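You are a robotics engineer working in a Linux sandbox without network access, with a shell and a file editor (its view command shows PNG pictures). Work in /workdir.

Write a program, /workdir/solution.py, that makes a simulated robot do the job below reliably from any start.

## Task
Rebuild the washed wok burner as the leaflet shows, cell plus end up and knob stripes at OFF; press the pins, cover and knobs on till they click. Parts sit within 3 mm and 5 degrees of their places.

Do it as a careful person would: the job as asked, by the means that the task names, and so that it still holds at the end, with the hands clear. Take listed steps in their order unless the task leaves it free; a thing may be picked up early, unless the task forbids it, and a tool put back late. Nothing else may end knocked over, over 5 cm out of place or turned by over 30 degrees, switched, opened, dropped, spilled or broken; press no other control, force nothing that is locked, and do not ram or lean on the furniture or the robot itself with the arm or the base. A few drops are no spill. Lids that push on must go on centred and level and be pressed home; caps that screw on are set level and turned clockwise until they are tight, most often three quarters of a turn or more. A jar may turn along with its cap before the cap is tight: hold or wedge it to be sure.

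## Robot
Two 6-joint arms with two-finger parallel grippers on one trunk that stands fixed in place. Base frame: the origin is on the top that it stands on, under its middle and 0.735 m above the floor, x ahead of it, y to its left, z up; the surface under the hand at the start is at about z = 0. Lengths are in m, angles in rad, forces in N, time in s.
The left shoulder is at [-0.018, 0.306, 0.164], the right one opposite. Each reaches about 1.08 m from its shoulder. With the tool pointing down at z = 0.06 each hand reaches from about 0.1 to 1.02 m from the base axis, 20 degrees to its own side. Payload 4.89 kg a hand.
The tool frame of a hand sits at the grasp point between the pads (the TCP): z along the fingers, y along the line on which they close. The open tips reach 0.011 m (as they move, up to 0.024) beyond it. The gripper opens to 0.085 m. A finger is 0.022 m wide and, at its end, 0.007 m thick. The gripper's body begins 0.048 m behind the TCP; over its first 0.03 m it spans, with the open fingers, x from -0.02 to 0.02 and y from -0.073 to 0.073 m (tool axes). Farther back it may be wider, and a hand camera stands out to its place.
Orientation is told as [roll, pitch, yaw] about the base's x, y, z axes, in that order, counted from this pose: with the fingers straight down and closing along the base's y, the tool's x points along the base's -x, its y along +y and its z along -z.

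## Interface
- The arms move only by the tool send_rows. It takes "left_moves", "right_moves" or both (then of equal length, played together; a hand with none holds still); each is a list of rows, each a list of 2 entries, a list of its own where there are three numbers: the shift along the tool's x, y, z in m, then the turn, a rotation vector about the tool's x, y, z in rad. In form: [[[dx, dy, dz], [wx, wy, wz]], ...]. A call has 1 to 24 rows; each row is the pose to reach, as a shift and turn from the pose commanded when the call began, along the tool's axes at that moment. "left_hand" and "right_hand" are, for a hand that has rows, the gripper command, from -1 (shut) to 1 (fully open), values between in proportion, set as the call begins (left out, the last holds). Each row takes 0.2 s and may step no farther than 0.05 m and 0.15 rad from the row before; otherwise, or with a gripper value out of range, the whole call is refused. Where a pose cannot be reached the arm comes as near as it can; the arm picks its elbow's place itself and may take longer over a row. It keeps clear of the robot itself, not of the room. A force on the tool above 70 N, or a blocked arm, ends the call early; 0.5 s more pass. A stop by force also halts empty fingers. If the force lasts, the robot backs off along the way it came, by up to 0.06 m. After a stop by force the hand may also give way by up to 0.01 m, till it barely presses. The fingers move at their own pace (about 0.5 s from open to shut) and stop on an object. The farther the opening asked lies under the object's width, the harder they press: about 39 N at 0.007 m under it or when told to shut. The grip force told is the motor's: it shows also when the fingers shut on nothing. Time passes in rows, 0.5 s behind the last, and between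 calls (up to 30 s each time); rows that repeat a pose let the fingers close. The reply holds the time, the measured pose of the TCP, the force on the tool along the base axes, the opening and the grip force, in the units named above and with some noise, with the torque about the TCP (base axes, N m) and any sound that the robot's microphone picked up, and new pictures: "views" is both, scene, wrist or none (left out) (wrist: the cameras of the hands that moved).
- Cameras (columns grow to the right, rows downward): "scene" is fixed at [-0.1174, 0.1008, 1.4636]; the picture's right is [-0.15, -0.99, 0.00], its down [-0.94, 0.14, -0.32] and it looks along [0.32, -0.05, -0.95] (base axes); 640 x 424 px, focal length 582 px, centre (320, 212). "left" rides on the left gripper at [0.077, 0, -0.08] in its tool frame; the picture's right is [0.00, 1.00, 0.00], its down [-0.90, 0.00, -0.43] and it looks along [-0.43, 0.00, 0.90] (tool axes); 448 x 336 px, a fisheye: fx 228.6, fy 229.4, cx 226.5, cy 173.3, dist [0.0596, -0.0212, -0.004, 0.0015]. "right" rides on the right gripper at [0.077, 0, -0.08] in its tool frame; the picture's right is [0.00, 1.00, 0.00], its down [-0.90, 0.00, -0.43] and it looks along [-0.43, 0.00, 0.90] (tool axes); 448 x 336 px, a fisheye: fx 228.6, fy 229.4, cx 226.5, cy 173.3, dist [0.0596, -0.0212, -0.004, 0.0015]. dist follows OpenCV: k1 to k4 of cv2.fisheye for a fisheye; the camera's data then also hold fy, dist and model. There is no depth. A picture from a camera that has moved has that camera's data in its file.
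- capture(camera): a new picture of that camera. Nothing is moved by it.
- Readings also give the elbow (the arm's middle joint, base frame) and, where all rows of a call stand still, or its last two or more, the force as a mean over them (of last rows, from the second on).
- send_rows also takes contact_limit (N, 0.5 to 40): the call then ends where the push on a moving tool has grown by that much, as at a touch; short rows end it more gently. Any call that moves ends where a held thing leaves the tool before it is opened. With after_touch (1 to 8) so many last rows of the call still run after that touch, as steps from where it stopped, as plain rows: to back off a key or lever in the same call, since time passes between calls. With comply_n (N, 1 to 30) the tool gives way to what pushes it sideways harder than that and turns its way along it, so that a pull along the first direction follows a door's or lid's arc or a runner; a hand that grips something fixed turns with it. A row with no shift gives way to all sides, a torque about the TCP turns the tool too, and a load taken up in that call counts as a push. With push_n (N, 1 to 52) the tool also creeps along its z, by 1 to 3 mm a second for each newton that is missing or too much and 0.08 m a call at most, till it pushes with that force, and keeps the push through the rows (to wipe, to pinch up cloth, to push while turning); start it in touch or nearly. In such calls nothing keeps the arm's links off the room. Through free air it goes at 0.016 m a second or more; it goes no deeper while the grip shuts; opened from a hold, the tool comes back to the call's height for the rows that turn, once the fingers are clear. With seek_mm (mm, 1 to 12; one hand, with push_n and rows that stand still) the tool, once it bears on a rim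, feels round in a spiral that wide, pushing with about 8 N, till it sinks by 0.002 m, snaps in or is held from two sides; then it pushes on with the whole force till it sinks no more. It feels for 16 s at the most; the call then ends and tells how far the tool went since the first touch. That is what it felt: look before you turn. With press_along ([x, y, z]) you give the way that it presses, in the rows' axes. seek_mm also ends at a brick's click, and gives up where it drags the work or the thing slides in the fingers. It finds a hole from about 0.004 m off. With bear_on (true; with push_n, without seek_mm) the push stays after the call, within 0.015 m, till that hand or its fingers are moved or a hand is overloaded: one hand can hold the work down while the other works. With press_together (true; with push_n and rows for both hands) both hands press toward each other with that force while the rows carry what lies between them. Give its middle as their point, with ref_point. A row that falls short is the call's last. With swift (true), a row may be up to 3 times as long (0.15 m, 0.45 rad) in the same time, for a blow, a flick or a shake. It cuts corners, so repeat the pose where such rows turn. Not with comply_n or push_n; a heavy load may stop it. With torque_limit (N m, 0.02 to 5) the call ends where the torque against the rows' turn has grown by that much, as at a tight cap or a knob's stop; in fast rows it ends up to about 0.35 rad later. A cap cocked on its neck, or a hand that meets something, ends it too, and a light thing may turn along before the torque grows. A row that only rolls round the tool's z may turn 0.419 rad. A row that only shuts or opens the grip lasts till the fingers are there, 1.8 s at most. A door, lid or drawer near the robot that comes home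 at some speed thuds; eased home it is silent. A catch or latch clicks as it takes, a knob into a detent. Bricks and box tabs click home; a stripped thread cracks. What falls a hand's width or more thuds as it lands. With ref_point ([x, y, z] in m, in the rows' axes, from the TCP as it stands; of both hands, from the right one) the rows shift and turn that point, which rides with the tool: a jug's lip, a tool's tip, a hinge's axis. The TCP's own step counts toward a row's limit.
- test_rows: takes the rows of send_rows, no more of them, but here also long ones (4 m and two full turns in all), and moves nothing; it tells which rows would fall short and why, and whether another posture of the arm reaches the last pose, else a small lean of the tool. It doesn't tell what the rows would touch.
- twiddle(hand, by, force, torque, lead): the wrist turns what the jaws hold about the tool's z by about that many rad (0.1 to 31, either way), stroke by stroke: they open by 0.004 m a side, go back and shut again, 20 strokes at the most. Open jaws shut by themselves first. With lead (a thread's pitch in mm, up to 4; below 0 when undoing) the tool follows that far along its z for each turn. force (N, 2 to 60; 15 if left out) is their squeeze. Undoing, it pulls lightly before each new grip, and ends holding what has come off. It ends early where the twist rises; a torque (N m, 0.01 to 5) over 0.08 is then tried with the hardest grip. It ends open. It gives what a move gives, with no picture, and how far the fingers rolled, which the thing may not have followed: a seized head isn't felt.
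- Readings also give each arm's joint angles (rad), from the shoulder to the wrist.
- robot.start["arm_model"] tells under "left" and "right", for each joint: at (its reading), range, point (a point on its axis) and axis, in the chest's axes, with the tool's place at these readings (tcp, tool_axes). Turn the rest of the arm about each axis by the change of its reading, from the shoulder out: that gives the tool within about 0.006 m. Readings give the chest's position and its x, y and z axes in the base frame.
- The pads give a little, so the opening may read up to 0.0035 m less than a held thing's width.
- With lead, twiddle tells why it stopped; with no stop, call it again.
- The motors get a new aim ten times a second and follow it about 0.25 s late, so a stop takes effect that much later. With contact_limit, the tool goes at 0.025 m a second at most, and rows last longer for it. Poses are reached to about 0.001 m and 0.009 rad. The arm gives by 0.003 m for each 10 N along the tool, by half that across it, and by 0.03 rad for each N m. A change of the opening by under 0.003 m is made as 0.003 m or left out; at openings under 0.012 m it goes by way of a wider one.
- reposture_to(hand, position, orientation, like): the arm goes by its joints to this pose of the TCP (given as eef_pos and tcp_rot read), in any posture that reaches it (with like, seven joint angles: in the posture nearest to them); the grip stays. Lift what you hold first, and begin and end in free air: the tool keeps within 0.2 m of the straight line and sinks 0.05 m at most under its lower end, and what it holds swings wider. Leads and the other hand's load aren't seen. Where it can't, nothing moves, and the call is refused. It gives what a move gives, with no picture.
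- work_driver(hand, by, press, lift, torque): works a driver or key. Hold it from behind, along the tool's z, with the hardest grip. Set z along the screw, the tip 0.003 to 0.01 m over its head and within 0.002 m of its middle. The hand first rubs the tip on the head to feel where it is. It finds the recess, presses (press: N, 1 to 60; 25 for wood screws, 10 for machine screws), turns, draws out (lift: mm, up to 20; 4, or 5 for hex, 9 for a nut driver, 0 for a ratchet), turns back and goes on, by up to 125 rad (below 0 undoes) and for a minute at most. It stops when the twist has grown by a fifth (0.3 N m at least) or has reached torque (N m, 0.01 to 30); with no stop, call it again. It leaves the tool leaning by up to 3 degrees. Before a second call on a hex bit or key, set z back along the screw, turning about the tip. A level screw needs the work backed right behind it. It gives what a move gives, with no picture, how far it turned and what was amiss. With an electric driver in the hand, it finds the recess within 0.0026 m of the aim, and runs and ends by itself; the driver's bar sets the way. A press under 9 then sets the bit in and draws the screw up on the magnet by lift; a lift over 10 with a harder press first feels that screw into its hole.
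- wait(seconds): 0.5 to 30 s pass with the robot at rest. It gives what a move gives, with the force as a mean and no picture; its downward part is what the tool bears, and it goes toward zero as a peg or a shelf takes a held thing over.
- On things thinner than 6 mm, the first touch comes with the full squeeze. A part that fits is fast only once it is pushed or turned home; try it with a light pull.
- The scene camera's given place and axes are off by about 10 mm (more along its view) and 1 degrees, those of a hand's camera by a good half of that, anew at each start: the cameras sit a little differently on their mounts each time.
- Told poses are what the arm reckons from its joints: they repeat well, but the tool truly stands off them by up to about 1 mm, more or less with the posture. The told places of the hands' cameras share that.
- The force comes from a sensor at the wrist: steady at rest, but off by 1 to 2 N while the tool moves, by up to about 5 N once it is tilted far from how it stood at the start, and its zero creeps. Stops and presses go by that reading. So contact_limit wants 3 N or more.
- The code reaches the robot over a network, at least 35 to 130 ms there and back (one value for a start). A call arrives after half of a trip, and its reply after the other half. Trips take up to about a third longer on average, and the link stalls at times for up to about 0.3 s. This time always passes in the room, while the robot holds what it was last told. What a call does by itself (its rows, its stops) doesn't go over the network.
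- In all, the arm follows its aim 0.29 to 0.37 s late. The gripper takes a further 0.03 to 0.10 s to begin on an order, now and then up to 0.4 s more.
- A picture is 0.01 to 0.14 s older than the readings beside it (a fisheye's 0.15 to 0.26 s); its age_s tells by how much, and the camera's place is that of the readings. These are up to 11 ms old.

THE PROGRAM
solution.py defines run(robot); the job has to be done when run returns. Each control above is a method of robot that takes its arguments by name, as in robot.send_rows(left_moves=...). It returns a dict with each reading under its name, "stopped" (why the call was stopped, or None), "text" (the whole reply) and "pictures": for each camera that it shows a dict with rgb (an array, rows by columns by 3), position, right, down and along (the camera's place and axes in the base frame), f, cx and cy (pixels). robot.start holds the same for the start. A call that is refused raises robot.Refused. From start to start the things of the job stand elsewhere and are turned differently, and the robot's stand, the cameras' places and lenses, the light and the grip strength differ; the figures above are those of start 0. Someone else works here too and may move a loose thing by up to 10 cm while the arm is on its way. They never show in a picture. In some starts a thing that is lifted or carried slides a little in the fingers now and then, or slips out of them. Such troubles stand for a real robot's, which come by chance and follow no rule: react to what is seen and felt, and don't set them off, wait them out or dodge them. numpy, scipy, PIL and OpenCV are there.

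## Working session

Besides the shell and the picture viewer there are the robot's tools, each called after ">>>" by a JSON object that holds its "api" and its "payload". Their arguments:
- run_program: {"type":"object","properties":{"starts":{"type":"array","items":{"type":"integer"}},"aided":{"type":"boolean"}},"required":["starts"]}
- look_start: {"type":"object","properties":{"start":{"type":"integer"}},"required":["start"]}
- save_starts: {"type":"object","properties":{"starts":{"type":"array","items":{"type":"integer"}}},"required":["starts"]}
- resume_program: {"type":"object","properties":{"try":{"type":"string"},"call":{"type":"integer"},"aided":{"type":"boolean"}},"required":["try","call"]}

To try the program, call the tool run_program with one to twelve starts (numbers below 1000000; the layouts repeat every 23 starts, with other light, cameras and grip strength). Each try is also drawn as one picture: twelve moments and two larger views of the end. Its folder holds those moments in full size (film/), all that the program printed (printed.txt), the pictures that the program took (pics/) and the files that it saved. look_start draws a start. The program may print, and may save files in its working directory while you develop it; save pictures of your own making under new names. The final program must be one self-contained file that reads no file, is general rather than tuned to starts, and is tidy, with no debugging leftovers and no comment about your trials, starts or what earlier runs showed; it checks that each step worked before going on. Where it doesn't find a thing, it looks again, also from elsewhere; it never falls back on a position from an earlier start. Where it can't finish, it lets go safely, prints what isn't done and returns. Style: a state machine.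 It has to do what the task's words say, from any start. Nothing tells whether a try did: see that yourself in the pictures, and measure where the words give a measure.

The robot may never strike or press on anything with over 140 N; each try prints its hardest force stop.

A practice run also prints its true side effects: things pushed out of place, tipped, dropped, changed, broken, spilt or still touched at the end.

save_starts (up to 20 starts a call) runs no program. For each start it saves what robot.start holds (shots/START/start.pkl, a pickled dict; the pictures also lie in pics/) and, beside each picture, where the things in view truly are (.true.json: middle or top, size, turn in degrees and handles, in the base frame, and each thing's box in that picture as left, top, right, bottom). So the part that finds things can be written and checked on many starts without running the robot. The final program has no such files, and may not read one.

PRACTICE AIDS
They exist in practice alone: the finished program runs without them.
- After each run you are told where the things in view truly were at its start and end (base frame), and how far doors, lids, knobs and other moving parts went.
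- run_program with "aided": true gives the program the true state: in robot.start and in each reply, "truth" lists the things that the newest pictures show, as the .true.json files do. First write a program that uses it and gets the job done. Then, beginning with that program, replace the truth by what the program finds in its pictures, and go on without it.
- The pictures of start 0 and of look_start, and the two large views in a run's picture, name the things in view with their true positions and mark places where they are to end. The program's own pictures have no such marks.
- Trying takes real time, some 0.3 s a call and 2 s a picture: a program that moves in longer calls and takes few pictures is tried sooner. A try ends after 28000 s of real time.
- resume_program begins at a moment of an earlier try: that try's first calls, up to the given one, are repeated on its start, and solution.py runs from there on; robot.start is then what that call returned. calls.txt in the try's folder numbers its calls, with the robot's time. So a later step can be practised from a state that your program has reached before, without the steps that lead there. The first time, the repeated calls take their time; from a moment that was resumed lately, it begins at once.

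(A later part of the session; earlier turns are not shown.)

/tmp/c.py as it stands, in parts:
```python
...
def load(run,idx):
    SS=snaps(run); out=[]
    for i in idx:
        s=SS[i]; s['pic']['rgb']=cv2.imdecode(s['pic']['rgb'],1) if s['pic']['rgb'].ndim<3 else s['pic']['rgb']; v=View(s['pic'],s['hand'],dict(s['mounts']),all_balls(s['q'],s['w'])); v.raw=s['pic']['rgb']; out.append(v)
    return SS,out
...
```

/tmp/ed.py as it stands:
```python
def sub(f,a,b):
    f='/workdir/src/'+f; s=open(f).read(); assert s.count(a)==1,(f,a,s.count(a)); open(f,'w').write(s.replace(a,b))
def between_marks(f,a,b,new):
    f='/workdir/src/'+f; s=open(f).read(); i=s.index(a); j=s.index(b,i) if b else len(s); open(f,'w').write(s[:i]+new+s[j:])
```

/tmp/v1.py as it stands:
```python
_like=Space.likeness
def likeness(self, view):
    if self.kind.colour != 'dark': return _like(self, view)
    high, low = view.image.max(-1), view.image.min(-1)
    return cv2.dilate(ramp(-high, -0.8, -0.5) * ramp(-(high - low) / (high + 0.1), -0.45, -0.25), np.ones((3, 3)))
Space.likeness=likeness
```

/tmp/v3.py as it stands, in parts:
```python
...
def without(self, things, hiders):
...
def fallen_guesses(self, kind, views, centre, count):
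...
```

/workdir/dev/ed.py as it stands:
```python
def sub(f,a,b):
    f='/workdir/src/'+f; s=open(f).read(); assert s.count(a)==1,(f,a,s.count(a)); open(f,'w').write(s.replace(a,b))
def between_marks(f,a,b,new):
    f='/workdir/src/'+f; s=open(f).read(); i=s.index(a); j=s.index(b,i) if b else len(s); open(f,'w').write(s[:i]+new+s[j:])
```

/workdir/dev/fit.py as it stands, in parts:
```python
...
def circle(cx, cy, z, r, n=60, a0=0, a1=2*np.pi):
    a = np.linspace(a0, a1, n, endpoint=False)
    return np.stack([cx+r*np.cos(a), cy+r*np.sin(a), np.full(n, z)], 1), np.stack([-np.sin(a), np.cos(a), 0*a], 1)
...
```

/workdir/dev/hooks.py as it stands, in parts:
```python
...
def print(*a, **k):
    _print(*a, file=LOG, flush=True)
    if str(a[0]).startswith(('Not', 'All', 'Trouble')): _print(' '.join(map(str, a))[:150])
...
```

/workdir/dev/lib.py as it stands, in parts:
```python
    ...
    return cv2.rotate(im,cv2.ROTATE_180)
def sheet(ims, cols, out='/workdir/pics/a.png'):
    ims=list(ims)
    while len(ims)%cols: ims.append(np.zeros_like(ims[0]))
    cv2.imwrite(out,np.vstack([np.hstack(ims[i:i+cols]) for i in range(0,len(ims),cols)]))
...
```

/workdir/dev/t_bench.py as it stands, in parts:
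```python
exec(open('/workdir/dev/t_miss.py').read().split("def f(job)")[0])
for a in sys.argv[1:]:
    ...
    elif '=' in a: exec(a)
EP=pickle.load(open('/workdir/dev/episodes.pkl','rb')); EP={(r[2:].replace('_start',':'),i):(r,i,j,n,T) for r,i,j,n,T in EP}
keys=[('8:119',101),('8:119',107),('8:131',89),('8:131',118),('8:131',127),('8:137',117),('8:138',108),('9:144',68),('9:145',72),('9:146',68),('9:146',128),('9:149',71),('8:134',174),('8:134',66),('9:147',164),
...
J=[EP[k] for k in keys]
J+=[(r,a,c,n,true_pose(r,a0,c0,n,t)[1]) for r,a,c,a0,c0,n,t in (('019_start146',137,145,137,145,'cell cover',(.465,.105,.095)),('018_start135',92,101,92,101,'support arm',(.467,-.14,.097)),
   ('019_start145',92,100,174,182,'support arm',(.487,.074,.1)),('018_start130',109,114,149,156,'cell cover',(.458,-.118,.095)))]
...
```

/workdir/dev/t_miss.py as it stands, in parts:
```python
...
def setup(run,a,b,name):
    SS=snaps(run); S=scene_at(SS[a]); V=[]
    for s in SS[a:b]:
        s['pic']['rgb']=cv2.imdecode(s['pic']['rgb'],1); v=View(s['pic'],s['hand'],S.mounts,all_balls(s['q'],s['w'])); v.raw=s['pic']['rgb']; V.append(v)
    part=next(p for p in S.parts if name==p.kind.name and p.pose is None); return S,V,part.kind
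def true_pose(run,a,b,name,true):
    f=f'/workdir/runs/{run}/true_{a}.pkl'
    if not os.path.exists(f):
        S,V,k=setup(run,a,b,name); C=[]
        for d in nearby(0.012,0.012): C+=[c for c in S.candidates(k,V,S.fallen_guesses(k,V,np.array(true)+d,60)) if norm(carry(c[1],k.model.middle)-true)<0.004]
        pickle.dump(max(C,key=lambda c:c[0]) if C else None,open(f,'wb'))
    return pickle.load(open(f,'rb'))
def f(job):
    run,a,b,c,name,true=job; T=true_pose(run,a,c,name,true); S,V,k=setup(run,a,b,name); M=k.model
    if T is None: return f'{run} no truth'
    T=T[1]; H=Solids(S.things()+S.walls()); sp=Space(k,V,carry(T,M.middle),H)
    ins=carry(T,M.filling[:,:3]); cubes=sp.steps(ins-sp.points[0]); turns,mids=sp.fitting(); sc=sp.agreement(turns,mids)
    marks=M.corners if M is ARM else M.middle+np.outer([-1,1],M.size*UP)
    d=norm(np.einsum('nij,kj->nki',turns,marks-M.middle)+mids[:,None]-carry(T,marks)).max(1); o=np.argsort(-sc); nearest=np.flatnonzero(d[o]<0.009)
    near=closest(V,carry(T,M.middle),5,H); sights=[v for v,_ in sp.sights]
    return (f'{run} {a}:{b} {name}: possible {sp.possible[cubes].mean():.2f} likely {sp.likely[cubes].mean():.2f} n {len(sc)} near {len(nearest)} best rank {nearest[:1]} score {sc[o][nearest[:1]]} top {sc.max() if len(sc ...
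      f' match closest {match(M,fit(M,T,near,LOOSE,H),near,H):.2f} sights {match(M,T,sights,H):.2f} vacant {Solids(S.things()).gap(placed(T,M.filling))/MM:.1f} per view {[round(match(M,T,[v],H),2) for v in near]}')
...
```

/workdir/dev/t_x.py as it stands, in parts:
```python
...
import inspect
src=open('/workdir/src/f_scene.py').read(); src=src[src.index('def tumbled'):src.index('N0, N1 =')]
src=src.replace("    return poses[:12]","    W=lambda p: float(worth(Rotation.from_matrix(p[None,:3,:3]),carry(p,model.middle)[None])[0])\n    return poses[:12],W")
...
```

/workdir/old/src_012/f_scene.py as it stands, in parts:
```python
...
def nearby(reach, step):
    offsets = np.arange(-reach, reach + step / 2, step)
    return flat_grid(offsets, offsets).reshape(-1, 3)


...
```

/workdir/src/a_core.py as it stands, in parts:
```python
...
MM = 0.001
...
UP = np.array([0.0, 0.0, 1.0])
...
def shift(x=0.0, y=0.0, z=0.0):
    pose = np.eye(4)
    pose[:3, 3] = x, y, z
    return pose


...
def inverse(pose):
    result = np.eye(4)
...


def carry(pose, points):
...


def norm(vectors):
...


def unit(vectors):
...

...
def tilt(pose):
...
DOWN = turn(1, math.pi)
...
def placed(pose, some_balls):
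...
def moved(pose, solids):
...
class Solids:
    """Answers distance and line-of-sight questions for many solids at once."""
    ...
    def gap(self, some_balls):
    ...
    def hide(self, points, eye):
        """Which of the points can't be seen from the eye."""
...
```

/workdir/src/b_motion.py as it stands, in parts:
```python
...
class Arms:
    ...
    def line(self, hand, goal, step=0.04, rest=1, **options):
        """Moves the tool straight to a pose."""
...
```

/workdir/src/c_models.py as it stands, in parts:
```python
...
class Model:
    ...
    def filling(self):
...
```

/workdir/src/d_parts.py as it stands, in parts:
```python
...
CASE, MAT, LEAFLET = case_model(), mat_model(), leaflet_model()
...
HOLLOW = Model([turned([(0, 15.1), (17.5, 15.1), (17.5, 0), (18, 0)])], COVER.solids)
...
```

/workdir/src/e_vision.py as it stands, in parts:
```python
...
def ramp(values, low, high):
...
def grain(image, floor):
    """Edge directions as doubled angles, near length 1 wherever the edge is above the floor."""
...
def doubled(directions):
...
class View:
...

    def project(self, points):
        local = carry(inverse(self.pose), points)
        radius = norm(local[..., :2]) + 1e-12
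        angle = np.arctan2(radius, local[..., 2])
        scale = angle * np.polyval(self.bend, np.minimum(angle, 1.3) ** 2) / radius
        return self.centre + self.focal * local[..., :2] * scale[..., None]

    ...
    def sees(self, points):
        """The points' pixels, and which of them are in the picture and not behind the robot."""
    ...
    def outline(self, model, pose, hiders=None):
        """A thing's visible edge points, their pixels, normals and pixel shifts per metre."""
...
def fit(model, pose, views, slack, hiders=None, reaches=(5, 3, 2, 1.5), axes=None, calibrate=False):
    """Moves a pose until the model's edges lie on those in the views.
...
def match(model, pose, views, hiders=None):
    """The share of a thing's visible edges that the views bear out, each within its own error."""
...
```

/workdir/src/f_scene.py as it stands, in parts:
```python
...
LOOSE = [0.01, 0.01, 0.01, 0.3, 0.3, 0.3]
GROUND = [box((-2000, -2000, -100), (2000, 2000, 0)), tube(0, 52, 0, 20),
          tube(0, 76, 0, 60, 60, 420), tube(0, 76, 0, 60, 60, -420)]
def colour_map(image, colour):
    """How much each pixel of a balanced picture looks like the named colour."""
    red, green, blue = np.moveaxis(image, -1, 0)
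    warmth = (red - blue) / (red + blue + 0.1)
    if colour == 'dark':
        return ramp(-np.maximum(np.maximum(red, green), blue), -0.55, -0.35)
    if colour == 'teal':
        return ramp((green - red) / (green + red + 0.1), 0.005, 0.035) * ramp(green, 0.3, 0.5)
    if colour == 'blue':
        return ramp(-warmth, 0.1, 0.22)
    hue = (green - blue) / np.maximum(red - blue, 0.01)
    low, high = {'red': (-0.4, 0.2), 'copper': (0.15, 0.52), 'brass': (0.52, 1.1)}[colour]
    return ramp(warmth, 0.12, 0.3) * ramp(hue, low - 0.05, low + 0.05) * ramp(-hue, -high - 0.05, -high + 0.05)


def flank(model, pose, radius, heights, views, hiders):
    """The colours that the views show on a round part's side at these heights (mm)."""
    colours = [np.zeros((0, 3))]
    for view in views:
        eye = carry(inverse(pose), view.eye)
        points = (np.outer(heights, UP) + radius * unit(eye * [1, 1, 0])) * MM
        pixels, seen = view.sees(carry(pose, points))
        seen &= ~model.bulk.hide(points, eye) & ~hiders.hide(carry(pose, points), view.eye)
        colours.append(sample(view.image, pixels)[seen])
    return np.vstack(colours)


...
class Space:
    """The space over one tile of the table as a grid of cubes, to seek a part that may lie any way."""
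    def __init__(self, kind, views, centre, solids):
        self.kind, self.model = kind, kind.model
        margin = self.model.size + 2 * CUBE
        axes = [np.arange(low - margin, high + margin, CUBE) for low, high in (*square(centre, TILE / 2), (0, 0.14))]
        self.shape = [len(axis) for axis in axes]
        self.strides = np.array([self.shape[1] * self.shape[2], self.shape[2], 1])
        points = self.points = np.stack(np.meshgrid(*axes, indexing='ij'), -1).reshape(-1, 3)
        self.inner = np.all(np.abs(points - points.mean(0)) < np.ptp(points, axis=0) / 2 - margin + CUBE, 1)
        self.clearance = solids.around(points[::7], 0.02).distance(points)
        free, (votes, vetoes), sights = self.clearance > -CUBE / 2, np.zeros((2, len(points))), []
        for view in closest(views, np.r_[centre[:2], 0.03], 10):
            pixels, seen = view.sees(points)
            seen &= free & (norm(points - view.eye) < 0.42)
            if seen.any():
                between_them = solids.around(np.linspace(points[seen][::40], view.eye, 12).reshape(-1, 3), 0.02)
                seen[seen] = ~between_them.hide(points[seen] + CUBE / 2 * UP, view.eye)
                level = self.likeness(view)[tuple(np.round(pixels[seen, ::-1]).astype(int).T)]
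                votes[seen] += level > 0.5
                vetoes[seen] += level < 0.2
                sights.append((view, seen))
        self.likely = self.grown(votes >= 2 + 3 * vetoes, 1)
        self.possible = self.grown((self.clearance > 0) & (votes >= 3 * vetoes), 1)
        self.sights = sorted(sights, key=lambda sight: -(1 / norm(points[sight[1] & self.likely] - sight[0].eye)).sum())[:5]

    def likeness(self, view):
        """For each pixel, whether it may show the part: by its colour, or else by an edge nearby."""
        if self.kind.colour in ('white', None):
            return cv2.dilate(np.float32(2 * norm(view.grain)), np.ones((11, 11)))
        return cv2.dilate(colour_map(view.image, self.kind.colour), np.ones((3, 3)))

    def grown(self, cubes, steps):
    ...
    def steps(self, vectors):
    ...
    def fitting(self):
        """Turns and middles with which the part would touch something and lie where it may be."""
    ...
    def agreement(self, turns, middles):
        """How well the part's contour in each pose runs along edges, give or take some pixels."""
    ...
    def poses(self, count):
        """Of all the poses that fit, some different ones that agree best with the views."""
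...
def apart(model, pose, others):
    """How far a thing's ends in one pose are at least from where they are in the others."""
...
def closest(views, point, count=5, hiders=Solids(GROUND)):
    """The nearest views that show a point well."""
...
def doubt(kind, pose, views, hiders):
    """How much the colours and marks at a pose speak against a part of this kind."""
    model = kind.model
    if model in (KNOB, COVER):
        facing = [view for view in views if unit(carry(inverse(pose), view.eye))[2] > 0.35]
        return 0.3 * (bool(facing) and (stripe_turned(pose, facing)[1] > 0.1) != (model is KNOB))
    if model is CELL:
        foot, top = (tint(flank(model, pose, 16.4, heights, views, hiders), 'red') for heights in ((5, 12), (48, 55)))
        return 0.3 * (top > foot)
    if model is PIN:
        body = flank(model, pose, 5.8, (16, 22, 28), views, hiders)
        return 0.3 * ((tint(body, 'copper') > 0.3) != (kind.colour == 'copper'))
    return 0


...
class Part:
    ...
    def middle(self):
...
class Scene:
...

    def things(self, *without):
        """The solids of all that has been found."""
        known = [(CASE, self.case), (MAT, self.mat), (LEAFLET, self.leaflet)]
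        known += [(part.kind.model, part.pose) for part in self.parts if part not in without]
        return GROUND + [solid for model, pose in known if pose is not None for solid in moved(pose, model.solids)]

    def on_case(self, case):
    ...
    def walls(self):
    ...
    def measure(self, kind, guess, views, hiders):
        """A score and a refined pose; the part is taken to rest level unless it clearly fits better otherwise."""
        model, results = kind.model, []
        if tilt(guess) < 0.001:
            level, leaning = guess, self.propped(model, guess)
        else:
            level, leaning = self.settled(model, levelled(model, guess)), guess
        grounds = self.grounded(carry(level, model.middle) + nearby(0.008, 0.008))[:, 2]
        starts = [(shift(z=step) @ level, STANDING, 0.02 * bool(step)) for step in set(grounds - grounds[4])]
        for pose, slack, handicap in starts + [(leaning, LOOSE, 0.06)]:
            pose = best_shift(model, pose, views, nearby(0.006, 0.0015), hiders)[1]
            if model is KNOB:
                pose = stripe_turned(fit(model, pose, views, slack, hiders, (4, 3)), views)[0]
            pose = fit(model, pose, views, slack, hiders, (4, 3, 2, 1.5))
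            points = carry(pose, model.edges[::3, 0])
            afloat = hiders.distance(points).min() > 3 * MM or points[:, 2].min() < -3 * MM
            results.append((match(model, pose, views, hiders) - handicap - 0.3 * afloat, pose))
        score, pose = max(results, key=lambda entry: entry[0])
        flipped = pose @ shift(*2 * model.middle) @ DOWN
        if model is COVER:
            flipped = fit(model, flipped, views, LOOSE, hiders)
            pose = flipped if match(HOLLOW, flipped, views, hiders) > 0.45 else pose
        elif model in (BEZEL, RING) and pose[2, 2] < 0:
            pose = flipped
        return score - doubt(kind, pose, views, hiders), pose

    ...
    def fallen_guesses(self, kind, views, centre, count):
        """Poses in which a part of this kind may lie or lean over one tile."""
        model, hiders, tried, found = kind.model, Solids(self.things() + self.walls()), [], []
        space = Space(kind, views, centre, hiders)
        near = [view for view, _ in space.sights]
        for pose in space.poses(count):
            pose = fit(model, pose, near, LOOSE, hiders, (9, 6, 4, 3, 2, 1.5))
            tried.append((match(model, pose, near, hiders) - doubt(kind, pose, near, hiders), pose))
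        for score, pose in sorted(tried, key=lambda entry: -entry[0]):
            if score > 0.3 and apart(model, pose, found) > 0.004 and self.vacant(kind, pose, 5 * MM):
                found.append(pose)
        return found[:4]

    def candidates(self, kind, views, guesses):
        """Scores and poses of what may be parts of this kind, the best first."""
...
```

```bash
cd /workdir; cat > /tmp/t1.py <<'EOF'
exec(open('/workdir/dev/t_miss.py').read().split("def f(job)")[0])
EP=pickle.load(open('/workdir/dev/episodes.pkl','rb')); EP={(r[2:].replace('_start',':'),i):(r,i,j,n,T) for r,i,j,n,T in EP}
run,a,b,name,T=EP[('8:133',122)]
S,V,k=setup(run,a,b,name); M=k.model; m=carry(T,M.middle)
def rep(tag):
    rnd=np.random.default_rng(a); centre=m+np.r_[rnd.uniform(-.02,.02,2),0]
    H=Solids(S.things()+S.walls()); sp=Space(k,V,centre,H)
    ins=carry(T,M.filling[:,:3]); cubes=sp.steps(ins-sp.points[0]); turns,mids=sp.fitting(); sc=sp.agreement(turns,mids)
    d=norm(np.einsum('nij,kj->nki',turns,M.corners-M.middle)+mids[:,None]-carry(T,M.corners)).max(1); o=np.argsort(-sc); nearest=np.flatnonzero(d[o]<0.009)
    print(tag,f'possible {sp.possible[cubes].mean():.2f} likely {sp.likely[cubes].mean():.2f} n {len(sc)} near {len(nearest)} rank {nearest[:1]}', [round(s,2) for s,p in S.candidates(k,V,S.fallen_guesses(k,V,centre,15))])
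    return sp
rep('base'); exec(open('/tmp/v1.py').read()); sp=rep('v1')
ims=[]
for v in V:
    p=v.project(m).astype(int); im=v.raw.copy(); L=(sp.likeness(v)*255).astype(np.uint8)
    _,px,_,_,_=v.outline(M,T)
    for q in px[::2]: cv2.circle(im,tuple(np.round(q).astype(int)),0,(255,0,0),-1)
    ims.append(np.vstack([im,np.dstack([L]*3)]))
cv2.imwrite('/workdir/pics/a.png',np.hstack(ims)[...,::-1])
EOF
export OMP_NUM_THREADS=1 OPENBLAS_NUM_THREADS=1; timeout 280 python3 /tmp/t1.py
```

```text
base possible 1.00 likely 1.00 n 17584 near 9 rank [0] []
v1 possible 1.00 likely 1.00 n 51277 near 9 rank [0] []
```

View /workdir/pics/a.png

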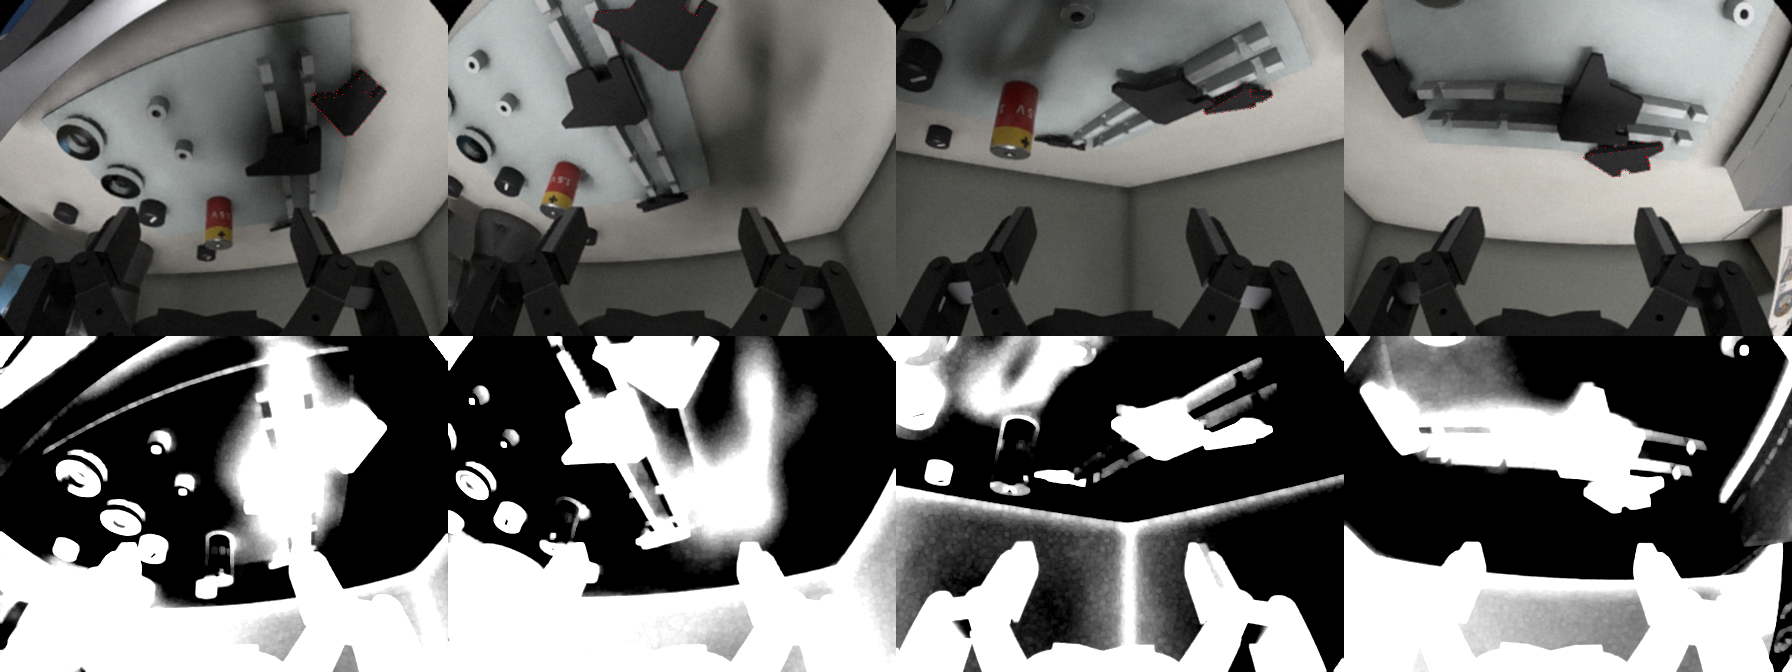

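```bash
cd /workdir; cat >> /tmp/t1.py <<'EOF'
print(Solids(S.things()).gap(placed(T,M.filling))/MM, [(p.middle.round(3), round(tilt(p.pose),2)) for p in S.parts if p.kind is k and p.pose is not None], m.round(3))
H=Solids(S.things()+S.walls()); near=[v for v,_ in sp.sights]
for pose in sp.poses(3):
    p=fit(M,pose,near,LOOSE,H,(9,6,4,3,2,1.5)); print(match(M,p,near,H), apart(M,p,[T]), Solids(S.things()).gap(placed(p,M.filling))/MM, S.measure(k,p,near,H)[0])
EOF
export OMP_NUM_THREADS=1 OPENBLAS_NUM_THREADS=1; timeout 280 python3 /tmp/t1.py
```

```text
base possible 1.00 likely 1.00 n 17584 near 9 rank [0] []
v1 possible 1.00 likely 1.00 n 51277 near 9 rank [0] []
-5.5408772351822675 [(array([0.359, 0.16 , 0.102]), 0.0), (array([ 0.408, -0.386,  0.012]), 2.01), (array([ 0.476, -0.174,  0.016]), 1.43), (array([0.434, 0.078, 0.102]), 0.0)] [ 0.477 -0.174  0.016]
0.5299613813647752 0.005923561817581912 -5.547027284338484 0.5690408123085203
0.7683653225200159 0.0009063277959765625 -5.469956662069965 0.7092702372067012
0.7632446051809748 0.0008982794352868565 -5.475169963783123 0.7046914811750418
```

```bash
cd /workdir; python3 - <<'EOF'
exec(open('/workdir/dev/ed.py').read())
sub('e_vision.py','''    def project(self, points):
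''','''    def without(self, things, hiders):
        """This view with the edges of known things taken out of its grain."""
        known = np.zeros_like(self.grain)
        for model, pose in things:
            points, pixels, normals, _, _ = self.outline(model, pose, hiders)
            halves = normals[:, ::-1] * [1, -1] * (4.5 * MM * self.focal[0] / norm(points - self.eye))[:, None]
            for ends, direction in zip(np.stack([pixels - halves, pixels + halves], 1), doubled(normals)):
                cv2.line(known, *np.round(ends).astype(int), direction.tolist(), 4)
        view = copy.copy(self)
        view.grain = self.grain * np.float32(ramp(-(unit(self.grain + 1e-9) * known).sum(-1), -0.85, -0.5))[..., None]
        return view

    def project(self, points):
''')
sub('f_scene.py','''    def things(self, *without):
        """The solids of all that has been found."""
        known = [(CASE, self.case), (MAT, self.mat), (LEAFLET, self.leaflet)]
        known += [(part.kind.model, part.pose) for part in self.parts if part not in without]
        return GROUND + [solid for model, pose in known if pose is not None for solid in moved(pose, model.solids)]
''','''    def known(self, *without):
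        """The models and poses of all that has been found."""
        known = [(CASE, self.case), (MAT, self.mat), (LEAFLET, self.leaflet)]
        known += [(part.kind.model, part.pose) for part in self.parts if part not in without]
        return [(model, pose) for model, pose in known if pose is not None]

    def things(self, *without):
        """The solids of the ground and of all that has been found."""
        return GROUND + [solid for model, pose in self.known(*without) for solid in moved(pose, model.solids)]
''')
sub('f_scene.py','''        space = Space(kind, views, centre, hiders)
        near = [view for view, _ in space.sights]
        for pose in space.poses(count):
            pose = fit(model, pose, near, LOOSE, hiders, (9, 6, 4, 3, 2, 1.5))
''','''        whole = {view.without(self.known(), hiders): view for view in closest(views, np.r_[centre[:2], 0.03], 10)}
        space = Space(kind, whole, centre, hiders)
        bare = [view for view, _ in space.sights]
        near = [whole[view] for view in bare]
        for pose in space.poses(count):
            pose = fit(model, fit(model, pose, bare, LOOSE, hiders, (9, 6, 4)), near, LOOSE, hiders, (3, 2, 1.5))
''')
sub('f_scene.py','''        for view in closest(views, np.r_[centre[:2], 0.03], 10):
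            pixels, seen = view.sees(points)
''','''        for view in views:
            pixels, seen = view.sees(points)
''')
sub('f_scene.py','''        return cv2.dilate(colour_map(view.image, self.kind.colour), np.ones((3, 3)))
''','''        colour = 'dim' if self.kind.colour == 'dark' else self.kind.colour
        return cv2.dilate(colour_map(view.image, colour), np.ones((3, 3)))
''')
sub('f_scene.py','''    if colour == 'dark':
        return ramp(-np.maximum(np.maximum(red, green), blue), -0.55, -0.35)
''','''    most = np.maximum(np.maximum(red, green), blue)
    if colour == 'dark':
        return ramp(-most, -0.55, -0.35)
    if colour == 'dim':
        return ramp(-most, -0.8, -0.5) * ramp((image.min(-1) - most) / (most + 0.1), -0.45, -0.25)
''')
EOF
cat dev/ev.py | head -40
cat > /tmp/t1.py <<'EOF'
exec(open('/workdir/dev/t_miss.py').read().split("def f(job)")[0])
EP=pickle.load(open('/workdir/dev/episodes.pkl','rb')); EP={(r[2:].replace('_start',':'),i):(r,i,j,n,T) for r,i,j,n,T in EP}
ims=[]
for run,a,b,name,T in (EP[('9:146',128)],('019_start146',137,145,'cell cover',true_pose('019_start146',137,145,'cell cover',None)[1])):
  S,V,k=setup(run,a,b,name); M=k.model; m=carry(T,M.middle); H=Solids(S.things())
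  near=closest(V,m,5,H); s,p=S.measure(k,T,near,H); print(s,match(M,p,near,H),match(M,T,near,H),doubt(k,p,near,H),p[:3,2],T[:3,2],[round(match(M,T,[v],H),2) for v in V])
  row=[]
  for v in V[:8]:
    im=cv2.resize(np.clip(v.image**0.6*220,0,255).astype(np.uint8),None,fx=2,fy=2); c=(v.project(m)*2).astype(int)
    _,px,_,_,_=v.outline(M,T,H)
    for q in px[::2]: cv2.circle(im,tuple(np.round(q*2+.5).astype(int)),0,(255,0,0),-1)
    im=np.pad(im,((400,400),(400,400),(0,0))); c=np.clip(c,-290,[1100,900]); row.append(im[c[1]+300:c[1]+500,c[0]+300:c[0]+500])
  ims.append(np.hstack(row))
cv2.imwrite('/workdir/pics/a.png',np.vstack(ims)[...,::-1])
EOF
export OMP_NUM_THREADS=1 OPENBLAS_NUM_THREADS=1; timeout 280 python3 /tmp/t1.py;  timeout 280 python3 dev/t_bench.py | tail -1
```

```text
exec(open('/workdir/dev/lib.py').read())
np.set_printoptions(suppress=True, linewidth=200, precision=3)
VERB='-v' in sys.argv
def trace(*a):
    if VERB: print('   ',*a)
def truth(s):
    out={}
    for f in glob.glob(f'/workdir/shots/{s%23}/pics/*.true.json'):
        for t in json.load(open(f))['things']: out[t['name'],tuple(np.round(t['centre'],3))]=t
    return list(out.values())
def true_mat(s):
    A=sorted([t for t in truth(s) if 'arm' in t['name']],key=lambda t:t['centre'][1]); c=np.mean([t['centre'] for t in A],0)
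    d=np.subtract(A[-1]['centre'],A[0]['centre']); return shift(c[0],c[1])@turn(2,math.atan2(-d[0],d[1]))
def survey_views(run):
    S=Scene(TRUNK_BALLS); V,_=load_views(run,S.mounts)
    V=[v for v in V if (v.info['state'] in ('','survey','close') if 'state' in v.info else not any(p[0] is not None for p in v.info.get('parts',[])))]
    return S,V
def prepared(run):
    S,V=survey_views(run); f=f'/workdir/runs/{run}/prep.pkl'
    if not os.path.exists(f):
        assert S.find_case('left',[v for v in V if v.hand=='left'][:4]) or S.find_case('left',V)
        for h in HANDS: S.calibrate(h,V)
        S.find_walls(V); S.find_leaflet(V)
        pickle.dump((S.case,dict(S.mounts),S.leaflet,S.right,S.left,S.far),open(f,'wb'))
    S.case,m,S.leaflet,S.right,S.left,S.far=pickle.load(open(f,'rb')); S.mounts.update(m)
    return S,V
def start_of(run): return int(run.split('start')[1])
RUNS=[a for a in sys.argv[1:] if 'start' in a] or [os.path.basename(os.path.dirname(f)) for f in sorted(glob.glob('/workdir/runs/012_*/shots.pkl')) if '011_start93' not in f and '011_start104' not in f]
def pmap(fn,runs=None):
    import multiprocessing as mp
    cv2.setNumThreads(1)
    with mp.Pool(2) as P:
        for r in P.imap(fn,runs or RUNS): print(r,flush=True)
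class FakeRobot:
    class Refused(Exception): pass
    def __init__(s,q,w=None):
        s.start={'t':0,'text':'','stopped':None}
        for h in HANDS:
            T=tool_pose(h,q[h]); s.start[h+'_eef_pos']=T[:3,3]; s.start[h+'_tcp_rot']=Rotation.from_matrix((T@inverse(DOWN))[:3,:3]).as_euler('xyz')
            s.start[h+'_joint angles']=np.insert(q[h],2,0); s.start[h+'_width']=w[h] if w else 0.085
0.26512800223422267 0.6251280022342227 0.5577390041896558 0.3 [ 0.81  -0.586  0.007] [ 0.797 -0.604 -0.015] [np.float64(0.54), np.float64(0.54), np.float64(0.54), np.float64(0.46), np.float64(0.42), np.float64(0.43), np.float64(0.59), np.float64(0.55)]
0.41336687504695985 0.47336687504695985 0.48698920954814967 0.0 [-0.787  0.616 -0.03 ] [-0.792  0.609 -0.035] [np.float64(0.45), np.float64(0.52), np.float64(0.32), np.float64(0.49), np.float64(0.32), np.float64(0.39), np.float64(0.46), 0.0]
own mean 0.596 found 24 of 26 max false [0.37 0.4  0.4  0.46 0.5 ] time 6.9
```

View /workdir/pics/a.png

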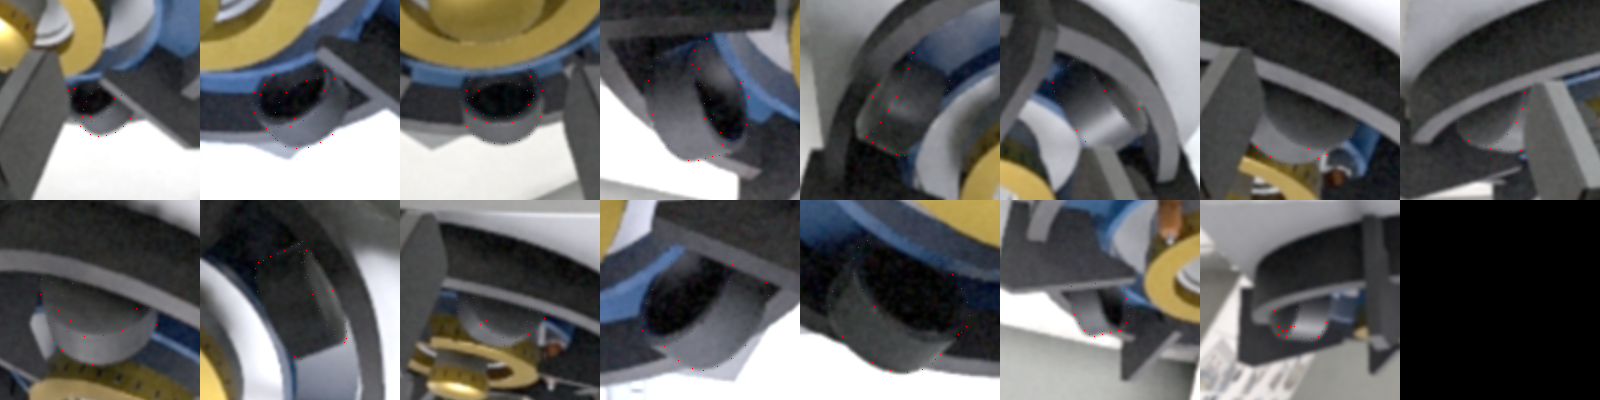

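```bash
cd /workdir; python3 - <<'EOF'
exec(open('/workdir/dev/ed.py').read())
sub('f_scene.py','''        facing = [view for view in views if unit(carry(inverse(pose), view.eye))[2] > 0.35]
''','''        top = carry(pose, nearby(0.012, 0.012) + 0.024 * UP)
        facing = [view for view in views
                  if unit(carry(inverse(pose), view.eye))[2] > 0.35 and hiders.hide(top, view.eye).mean() < 0.2]
''')
EOF
cat >> /tmp/t1.py <<'EOF'
for run,a,b,name,T in (EP[('9:146',128)],('019_start146',137,145,'cell cover',true_pose('019_start146',137,145,'cell cover',None)[1]),EP[('8:138',108)],EP[('9:143',135)],('018_start130',109,114,'cell cover',true_pose('018_start130',149,156,'cell cover',None)[1])):
  S,V,k=setup(run,a,b,name); M=k.model; m=carry(T,M.middle); H=Solids(S.things()); near=closest(V,m,5,H)
  for P in (T,T@shift(*2*M.middle)@DOWN):
    P=fit(M,P,near,LOOSE,H); print(run,P[:3,2],round(match(M,P,near,H),2),round(match(HOLLOW,P,near,H),2),doubt(k,P,near,H),round(S.measure(k,P,near,H)[0],2))
EOF
export OMP_NUM_THREADS=1 OPENBLAS_NUM_THREADS=1; timeout 280 python3 /tmp/t1.py
```

```text
0.5651280022342227 0.6251280022342227 0.5577390041896558 0.0 [ 0.81  -0.586  0.007] [ 0.797 -0.604 -0.015] [np.float64(0.54), np.float64(0.54), np.float64(0.54), np.float64(0.46), np.float64(0.42), np.float64(0.43), np.float64(0.59), np.float64(0.55)]
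0.41336687504695985 0.47336687504695985 0.48698920954814967 0.0 [-0.787  0.616 -0.03 ] [-0.792  0.609 -0.035] [np.float64(0.45), np.float64(0.52), np.float64(0.32), np.float64(0.49), np.float64(0.32), np.float64(0.39), np.float64(0.46), 0.0]
019_start146 [ 0.808 -0.589  0.003] 0.63 0.45 0.0 0.57
019_start146 [-0.801  0.597 -0.029] 0.54 0.33 0.0 0.46
019_start146 [-0.787  0.616 -0.034] 0.47 0.25 0.0 0.43
019_start146 [ 0.776 -0.63  -0.034] 0.5 0.33 0.0 0.43
018_start138 [-0.003 -0.003  1.   ] 0.71 0.0 0.0 0.65
018_start138 [ 0.003  0.005 -1.   ] 0.77 0.82 0.0 0.69
019_start143 [ 0.276  0.961 -0.002] 0.71 0.68 0.0 0.72
019_start143 [-0.282 -0.959 -0.036] 0.68 0.54 0.0 0.72
018_start130 [0.493 0.179 0.852] 0.56 0.05 0.0 0.51
018_start130 [-0.515 -0.262 -0.816] 0.41 0.29 0.0 0.33
```

```bash
cd /workdir; python3 - <<'EOF'
exec(open('/workdir/dev/ed.py').read())
sub('f_scene.py','''            flipped = fit(model, flipped, views, LOOSE, hiders)
            pose = flipped if match(HOLLOW, flipped, views, hiders) > 0.45 else pose
''','''            pose = max(pose, fit(model, flipped, views, LOOSE, hiders),
                       key=lambda way: 0.45 if way[2, 2] > 0.3 else match(HOLLOW, way, views, hiders))
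''')
EOF
export OMP_NUM_THREADS=1 OPENBLAS_NUM_THREADS=1; timeout 280 python3 dev/t_bench.py; cat dev/t_find.py
```

```text
8:119/101 t arm  .57 .57 .36  -    | 8:119/107 t arm  .59 .59  -   .30  | 8:131/89 t arm   .55 .54  -    -  
8:131/118 t arm  .61 .62 .37 .26  | 8:131/127 t arm  .58 .56 .23 .29  | 8:137/117 t arm  .61 .58  -    -  
8:138/108 cover  .64 .69  -   .29  | 9:144/68 t arm   .60 .60 .40  -    | 9:145/72 t arm   .63 .63  -   .30
9:146/68 t arm   .60 .61  -   .33  | 9:146/128 cover  .54 .53  -   .31  | 9:149/71 t arm   .62 .63  -   .19
8:134/174 cell   .54 .56  -    -    | 8:134/66  ring   .73 .73 .25  -    | 9:147/164 knob   .73 .73 .35  -  
8:114/35 k pin   .56 .58 .40  -    | 8:139/38 k pin   .62 .63  -    -    | 8:131/41 ensor   .68 .66  -    -  
8:119/64 urner   .70 .71 .50  -    | 8:133/122 t arm  .71  -    -    -    | 9:143/135 cover  .71 .74  -   .26
8:132/135 t arm  .83 .83  -   .17  | 9:146/137 cover  .41 .44  -   .17  | 8:135/92 t arm   .56 .56 .35 .29
9:145/92 t arm   .37  -   .46  -    | 8:130/109 cover  .50 .49  -    -    | 
own mean 0.607 found 24 of 26 max false [0.37 0.4  0.4  0.46 0.5 ] time 7.1
exec(open('/workdir/dev/ev.py').read())
def feats(q,near,H):
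    f=lambda r,h:flank(PIN,q,r,h,near,H).mean(1)
    b=np.median(f(5.8,(14,22,30))); e=np.r_[f(2.5,(2,5,8)),f(1.2,(39,41))]; return f'(b{b:.2f} e{np.median(e)/b:.2f} n{len(e)})'
def f(run):
    global found_trace, trace
    SS=snaps(run); n=next(i for i,s in enumerate(SS) if s['state'] not in ('','survey','close')); S=scene_at(SS[n]); old=[p.pose for p in S.parts]
    V,_=load_views(run,S.mounts); V=V[:n]; S.forget(S.parts); rec=[]
    found_trace=lambda sc,k,s,p,ok: rec.append((k,s,p,ok,feats(p,closest(V,carry(p,PIN.middle),5,Solids(sc.things(sc.parts[1]))),Solids(sc.things(sc.parts[1]))) if k.colour=='white' else ''))
    t0=time.time(); S.find_parts(V,S.area); out=f'{run} {time.time()-t0:.0f}s '
    good={}; bad={}
    for k,s,p,ok,ft in rec:
        m=carry(p,k.model.middle); d=min([norm(m-carry(o,k.model.middle)) for o,q in zip(old,S.parts) if o is not None and q.kind is k]+[9])
        (good if d<0.006 else bad).setdefault(KEY[k.name],[]).append((round(s,2),bool(ok),round(d*1000,1),ft))
    out+=' '.join(f"{k[:3]}:{min([(s,ft) for s,ok,d,ft in v if ok]+[(9,'')])[0]:.2f}"+max(v)[3] for k,v in good.items() if k=='white' or min([s for s,ok,d,ft in v if ok]+[9])<0.66)
    out+=' | false '+' '.join(f"{k}:{max(v)[0]:.2f}{max(v)[3]}{'!TAKEN' if any(x[1] for x in v) else ''}" for k,v in bad.items() if max(v)[0]>0.4 or k=='white')
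    out+=' MISSING '+str([p.kind.name+'*'*(o is not None) for p,o in zip(S.parts,old) if p.pose is None])*any(p.pose is None for p in S.parts)
    return out.replace(' MISSING ','  M') 
import warnings; warnings.simplefilter('ignore')
pmap(f,[a for a in sys.argv[1:] if 'start' in a] or [os.path.basename(os.path.dirname(x)) for x in sorted(glob.glob('/workdir/runs/01[67]_*/shots.pkl'))])
```

```bash
cd /workdir; export OMP_NUM_THREADS=1 OPENBLAS_NUM_THREADS=1; timeout 560 python3 dev/t_find.py | cut -c1-200
```

```text
016_start14 12s red:0.64 whi:0.54(b0.64 e0.98 n21) | false cover:0.43 white:0.31(b0.67 e0.85 n9)  M
016_start15 13s red:0.64 cop:0.61 whi:0.64(b0.71 e0.86 n21) | false bezel:0.43 white:0.30(b0.97 e0.66 n7)  M
016_start17 15s red:0.65 cop:0.65 arm:0.60 whi:0.50(b1.05 e0.78 n15) | false cover:0.41 white:0.47(b0.68 e0.95 n2)  M
016_start18 13s whi:0.64(b0.66 e0.73 n22) | false cover:0.49 white:0.35(b0.96 e0.96 n16)  M
016_start19 13s cop:0.63 whi:0.60(b0.96 e0.81 n22) | false cover:0.50 white:0.30(b1.03 e0.95 n19)  M
016_start20 13s whi:0.61(b0.74 e0.83 n22) | false arm:0.50 cover:0.44 white:0.35(b0.86 e1.07 n23)  M
016_start21 14s whi:0.62(b0.68 e0.99 n21) | false copper:0.68!TAKEN cover:0.41 white:0.29(b1.02 e0.96 n19)  M
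016_start29 13s cop:0.64 whi:0.64(b1.01 e0.80 n17) | false white:0.35(b0.94 e1.28 n8)  M
016_start33 11s cen:0.64 whi:0.60(b0.74 e1.03 n19) | false bezel:0.42 white:0.30(b0.79 e0.99 n17)  M
016_start37 15s cop:0.64 arm:0.63 whi:0.51(b0.72 e0.99 n16) | false white:0.32(b0.26 e1.36 n7)  M
016_start38 14s cop:0.65 red:0.60 whi:0.59(b0.89 e0.83 n23) | false white:0.30(b0.89 e1.05 n20)  M
016_start39 15s whi:0.60(b0.94 e0.75 n17) | false white:0.34(b0.67 e0.78 n11)  M['copper flame sensor']
017_start108 14s red:0.61 arm:0.64 whi:0.61(b1.07 e0.75 n22) | false arm:0.45 white:0.36(b0.50 e1.33 n11)  M['copper flame sensor']
017_start113 13s cop:0.65 whi:0.66(b0.74 e0.93 n22) | false cover:0.48 bezel:0.43 white:0.33(b0.87 e1.13 n7)  M
017_start114 13s cen:0.62 arm:0.64 | false cover:0.48 white:0.30(b0.92 e1.11 n10)  M['white spark pin']
017_start115 15s arm:0.65 whi:0.60(b0.88 e0.68 n23) | false arm:0.55 white:0.31(b1.06 e1.05 n8)  M
017_start116 14s arm:0.65 whi:0.57(b0.67 e0.88 n20) | false cover:0.45 white:0.39(b0.82 e0.95 n14)  M
017_start118 15s whi:0.64(b0.83 e0.92 n23) | false cover:0.49 white:0.35(b0.75 e1.16 n17)  M
017_start119 14s whi:0.64(b0.76 e0.79 n22) | false arm:0.50 white:0.37(b0.66 e0.84 n21)  M
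017_start121 14s whi:0.65(b0.82 e1.16 n20) | false cover:0.44 white:0.33(b0.51 e1.07 n14)  M
017_start122 14s red:0.62 whi:0.63(b0.61 e0.90 n21) | false arm:0.42 white:0.38(b0.88 e1.05 n24)  M
017_start123 13s cop:0.65 red:0.64 whi:0.57(b0.74 e0.80 n21) | false white:0.34(b0.74 e0.91 n8)  M
017_start124 13s whi:0.60(b0.81 e0.90 n17) | false arm:0.49 cover:0.47 bezel:0.41 white:0.33(b0.35 e1.44 n17)  M
017_start127 17s red:0.60 cop:0.61 arm:0.57 hea:0.61 whi:0.54(b0.87 e0.88 n19) | false white:0.32(b0.68 e1.25 n17)  M
```

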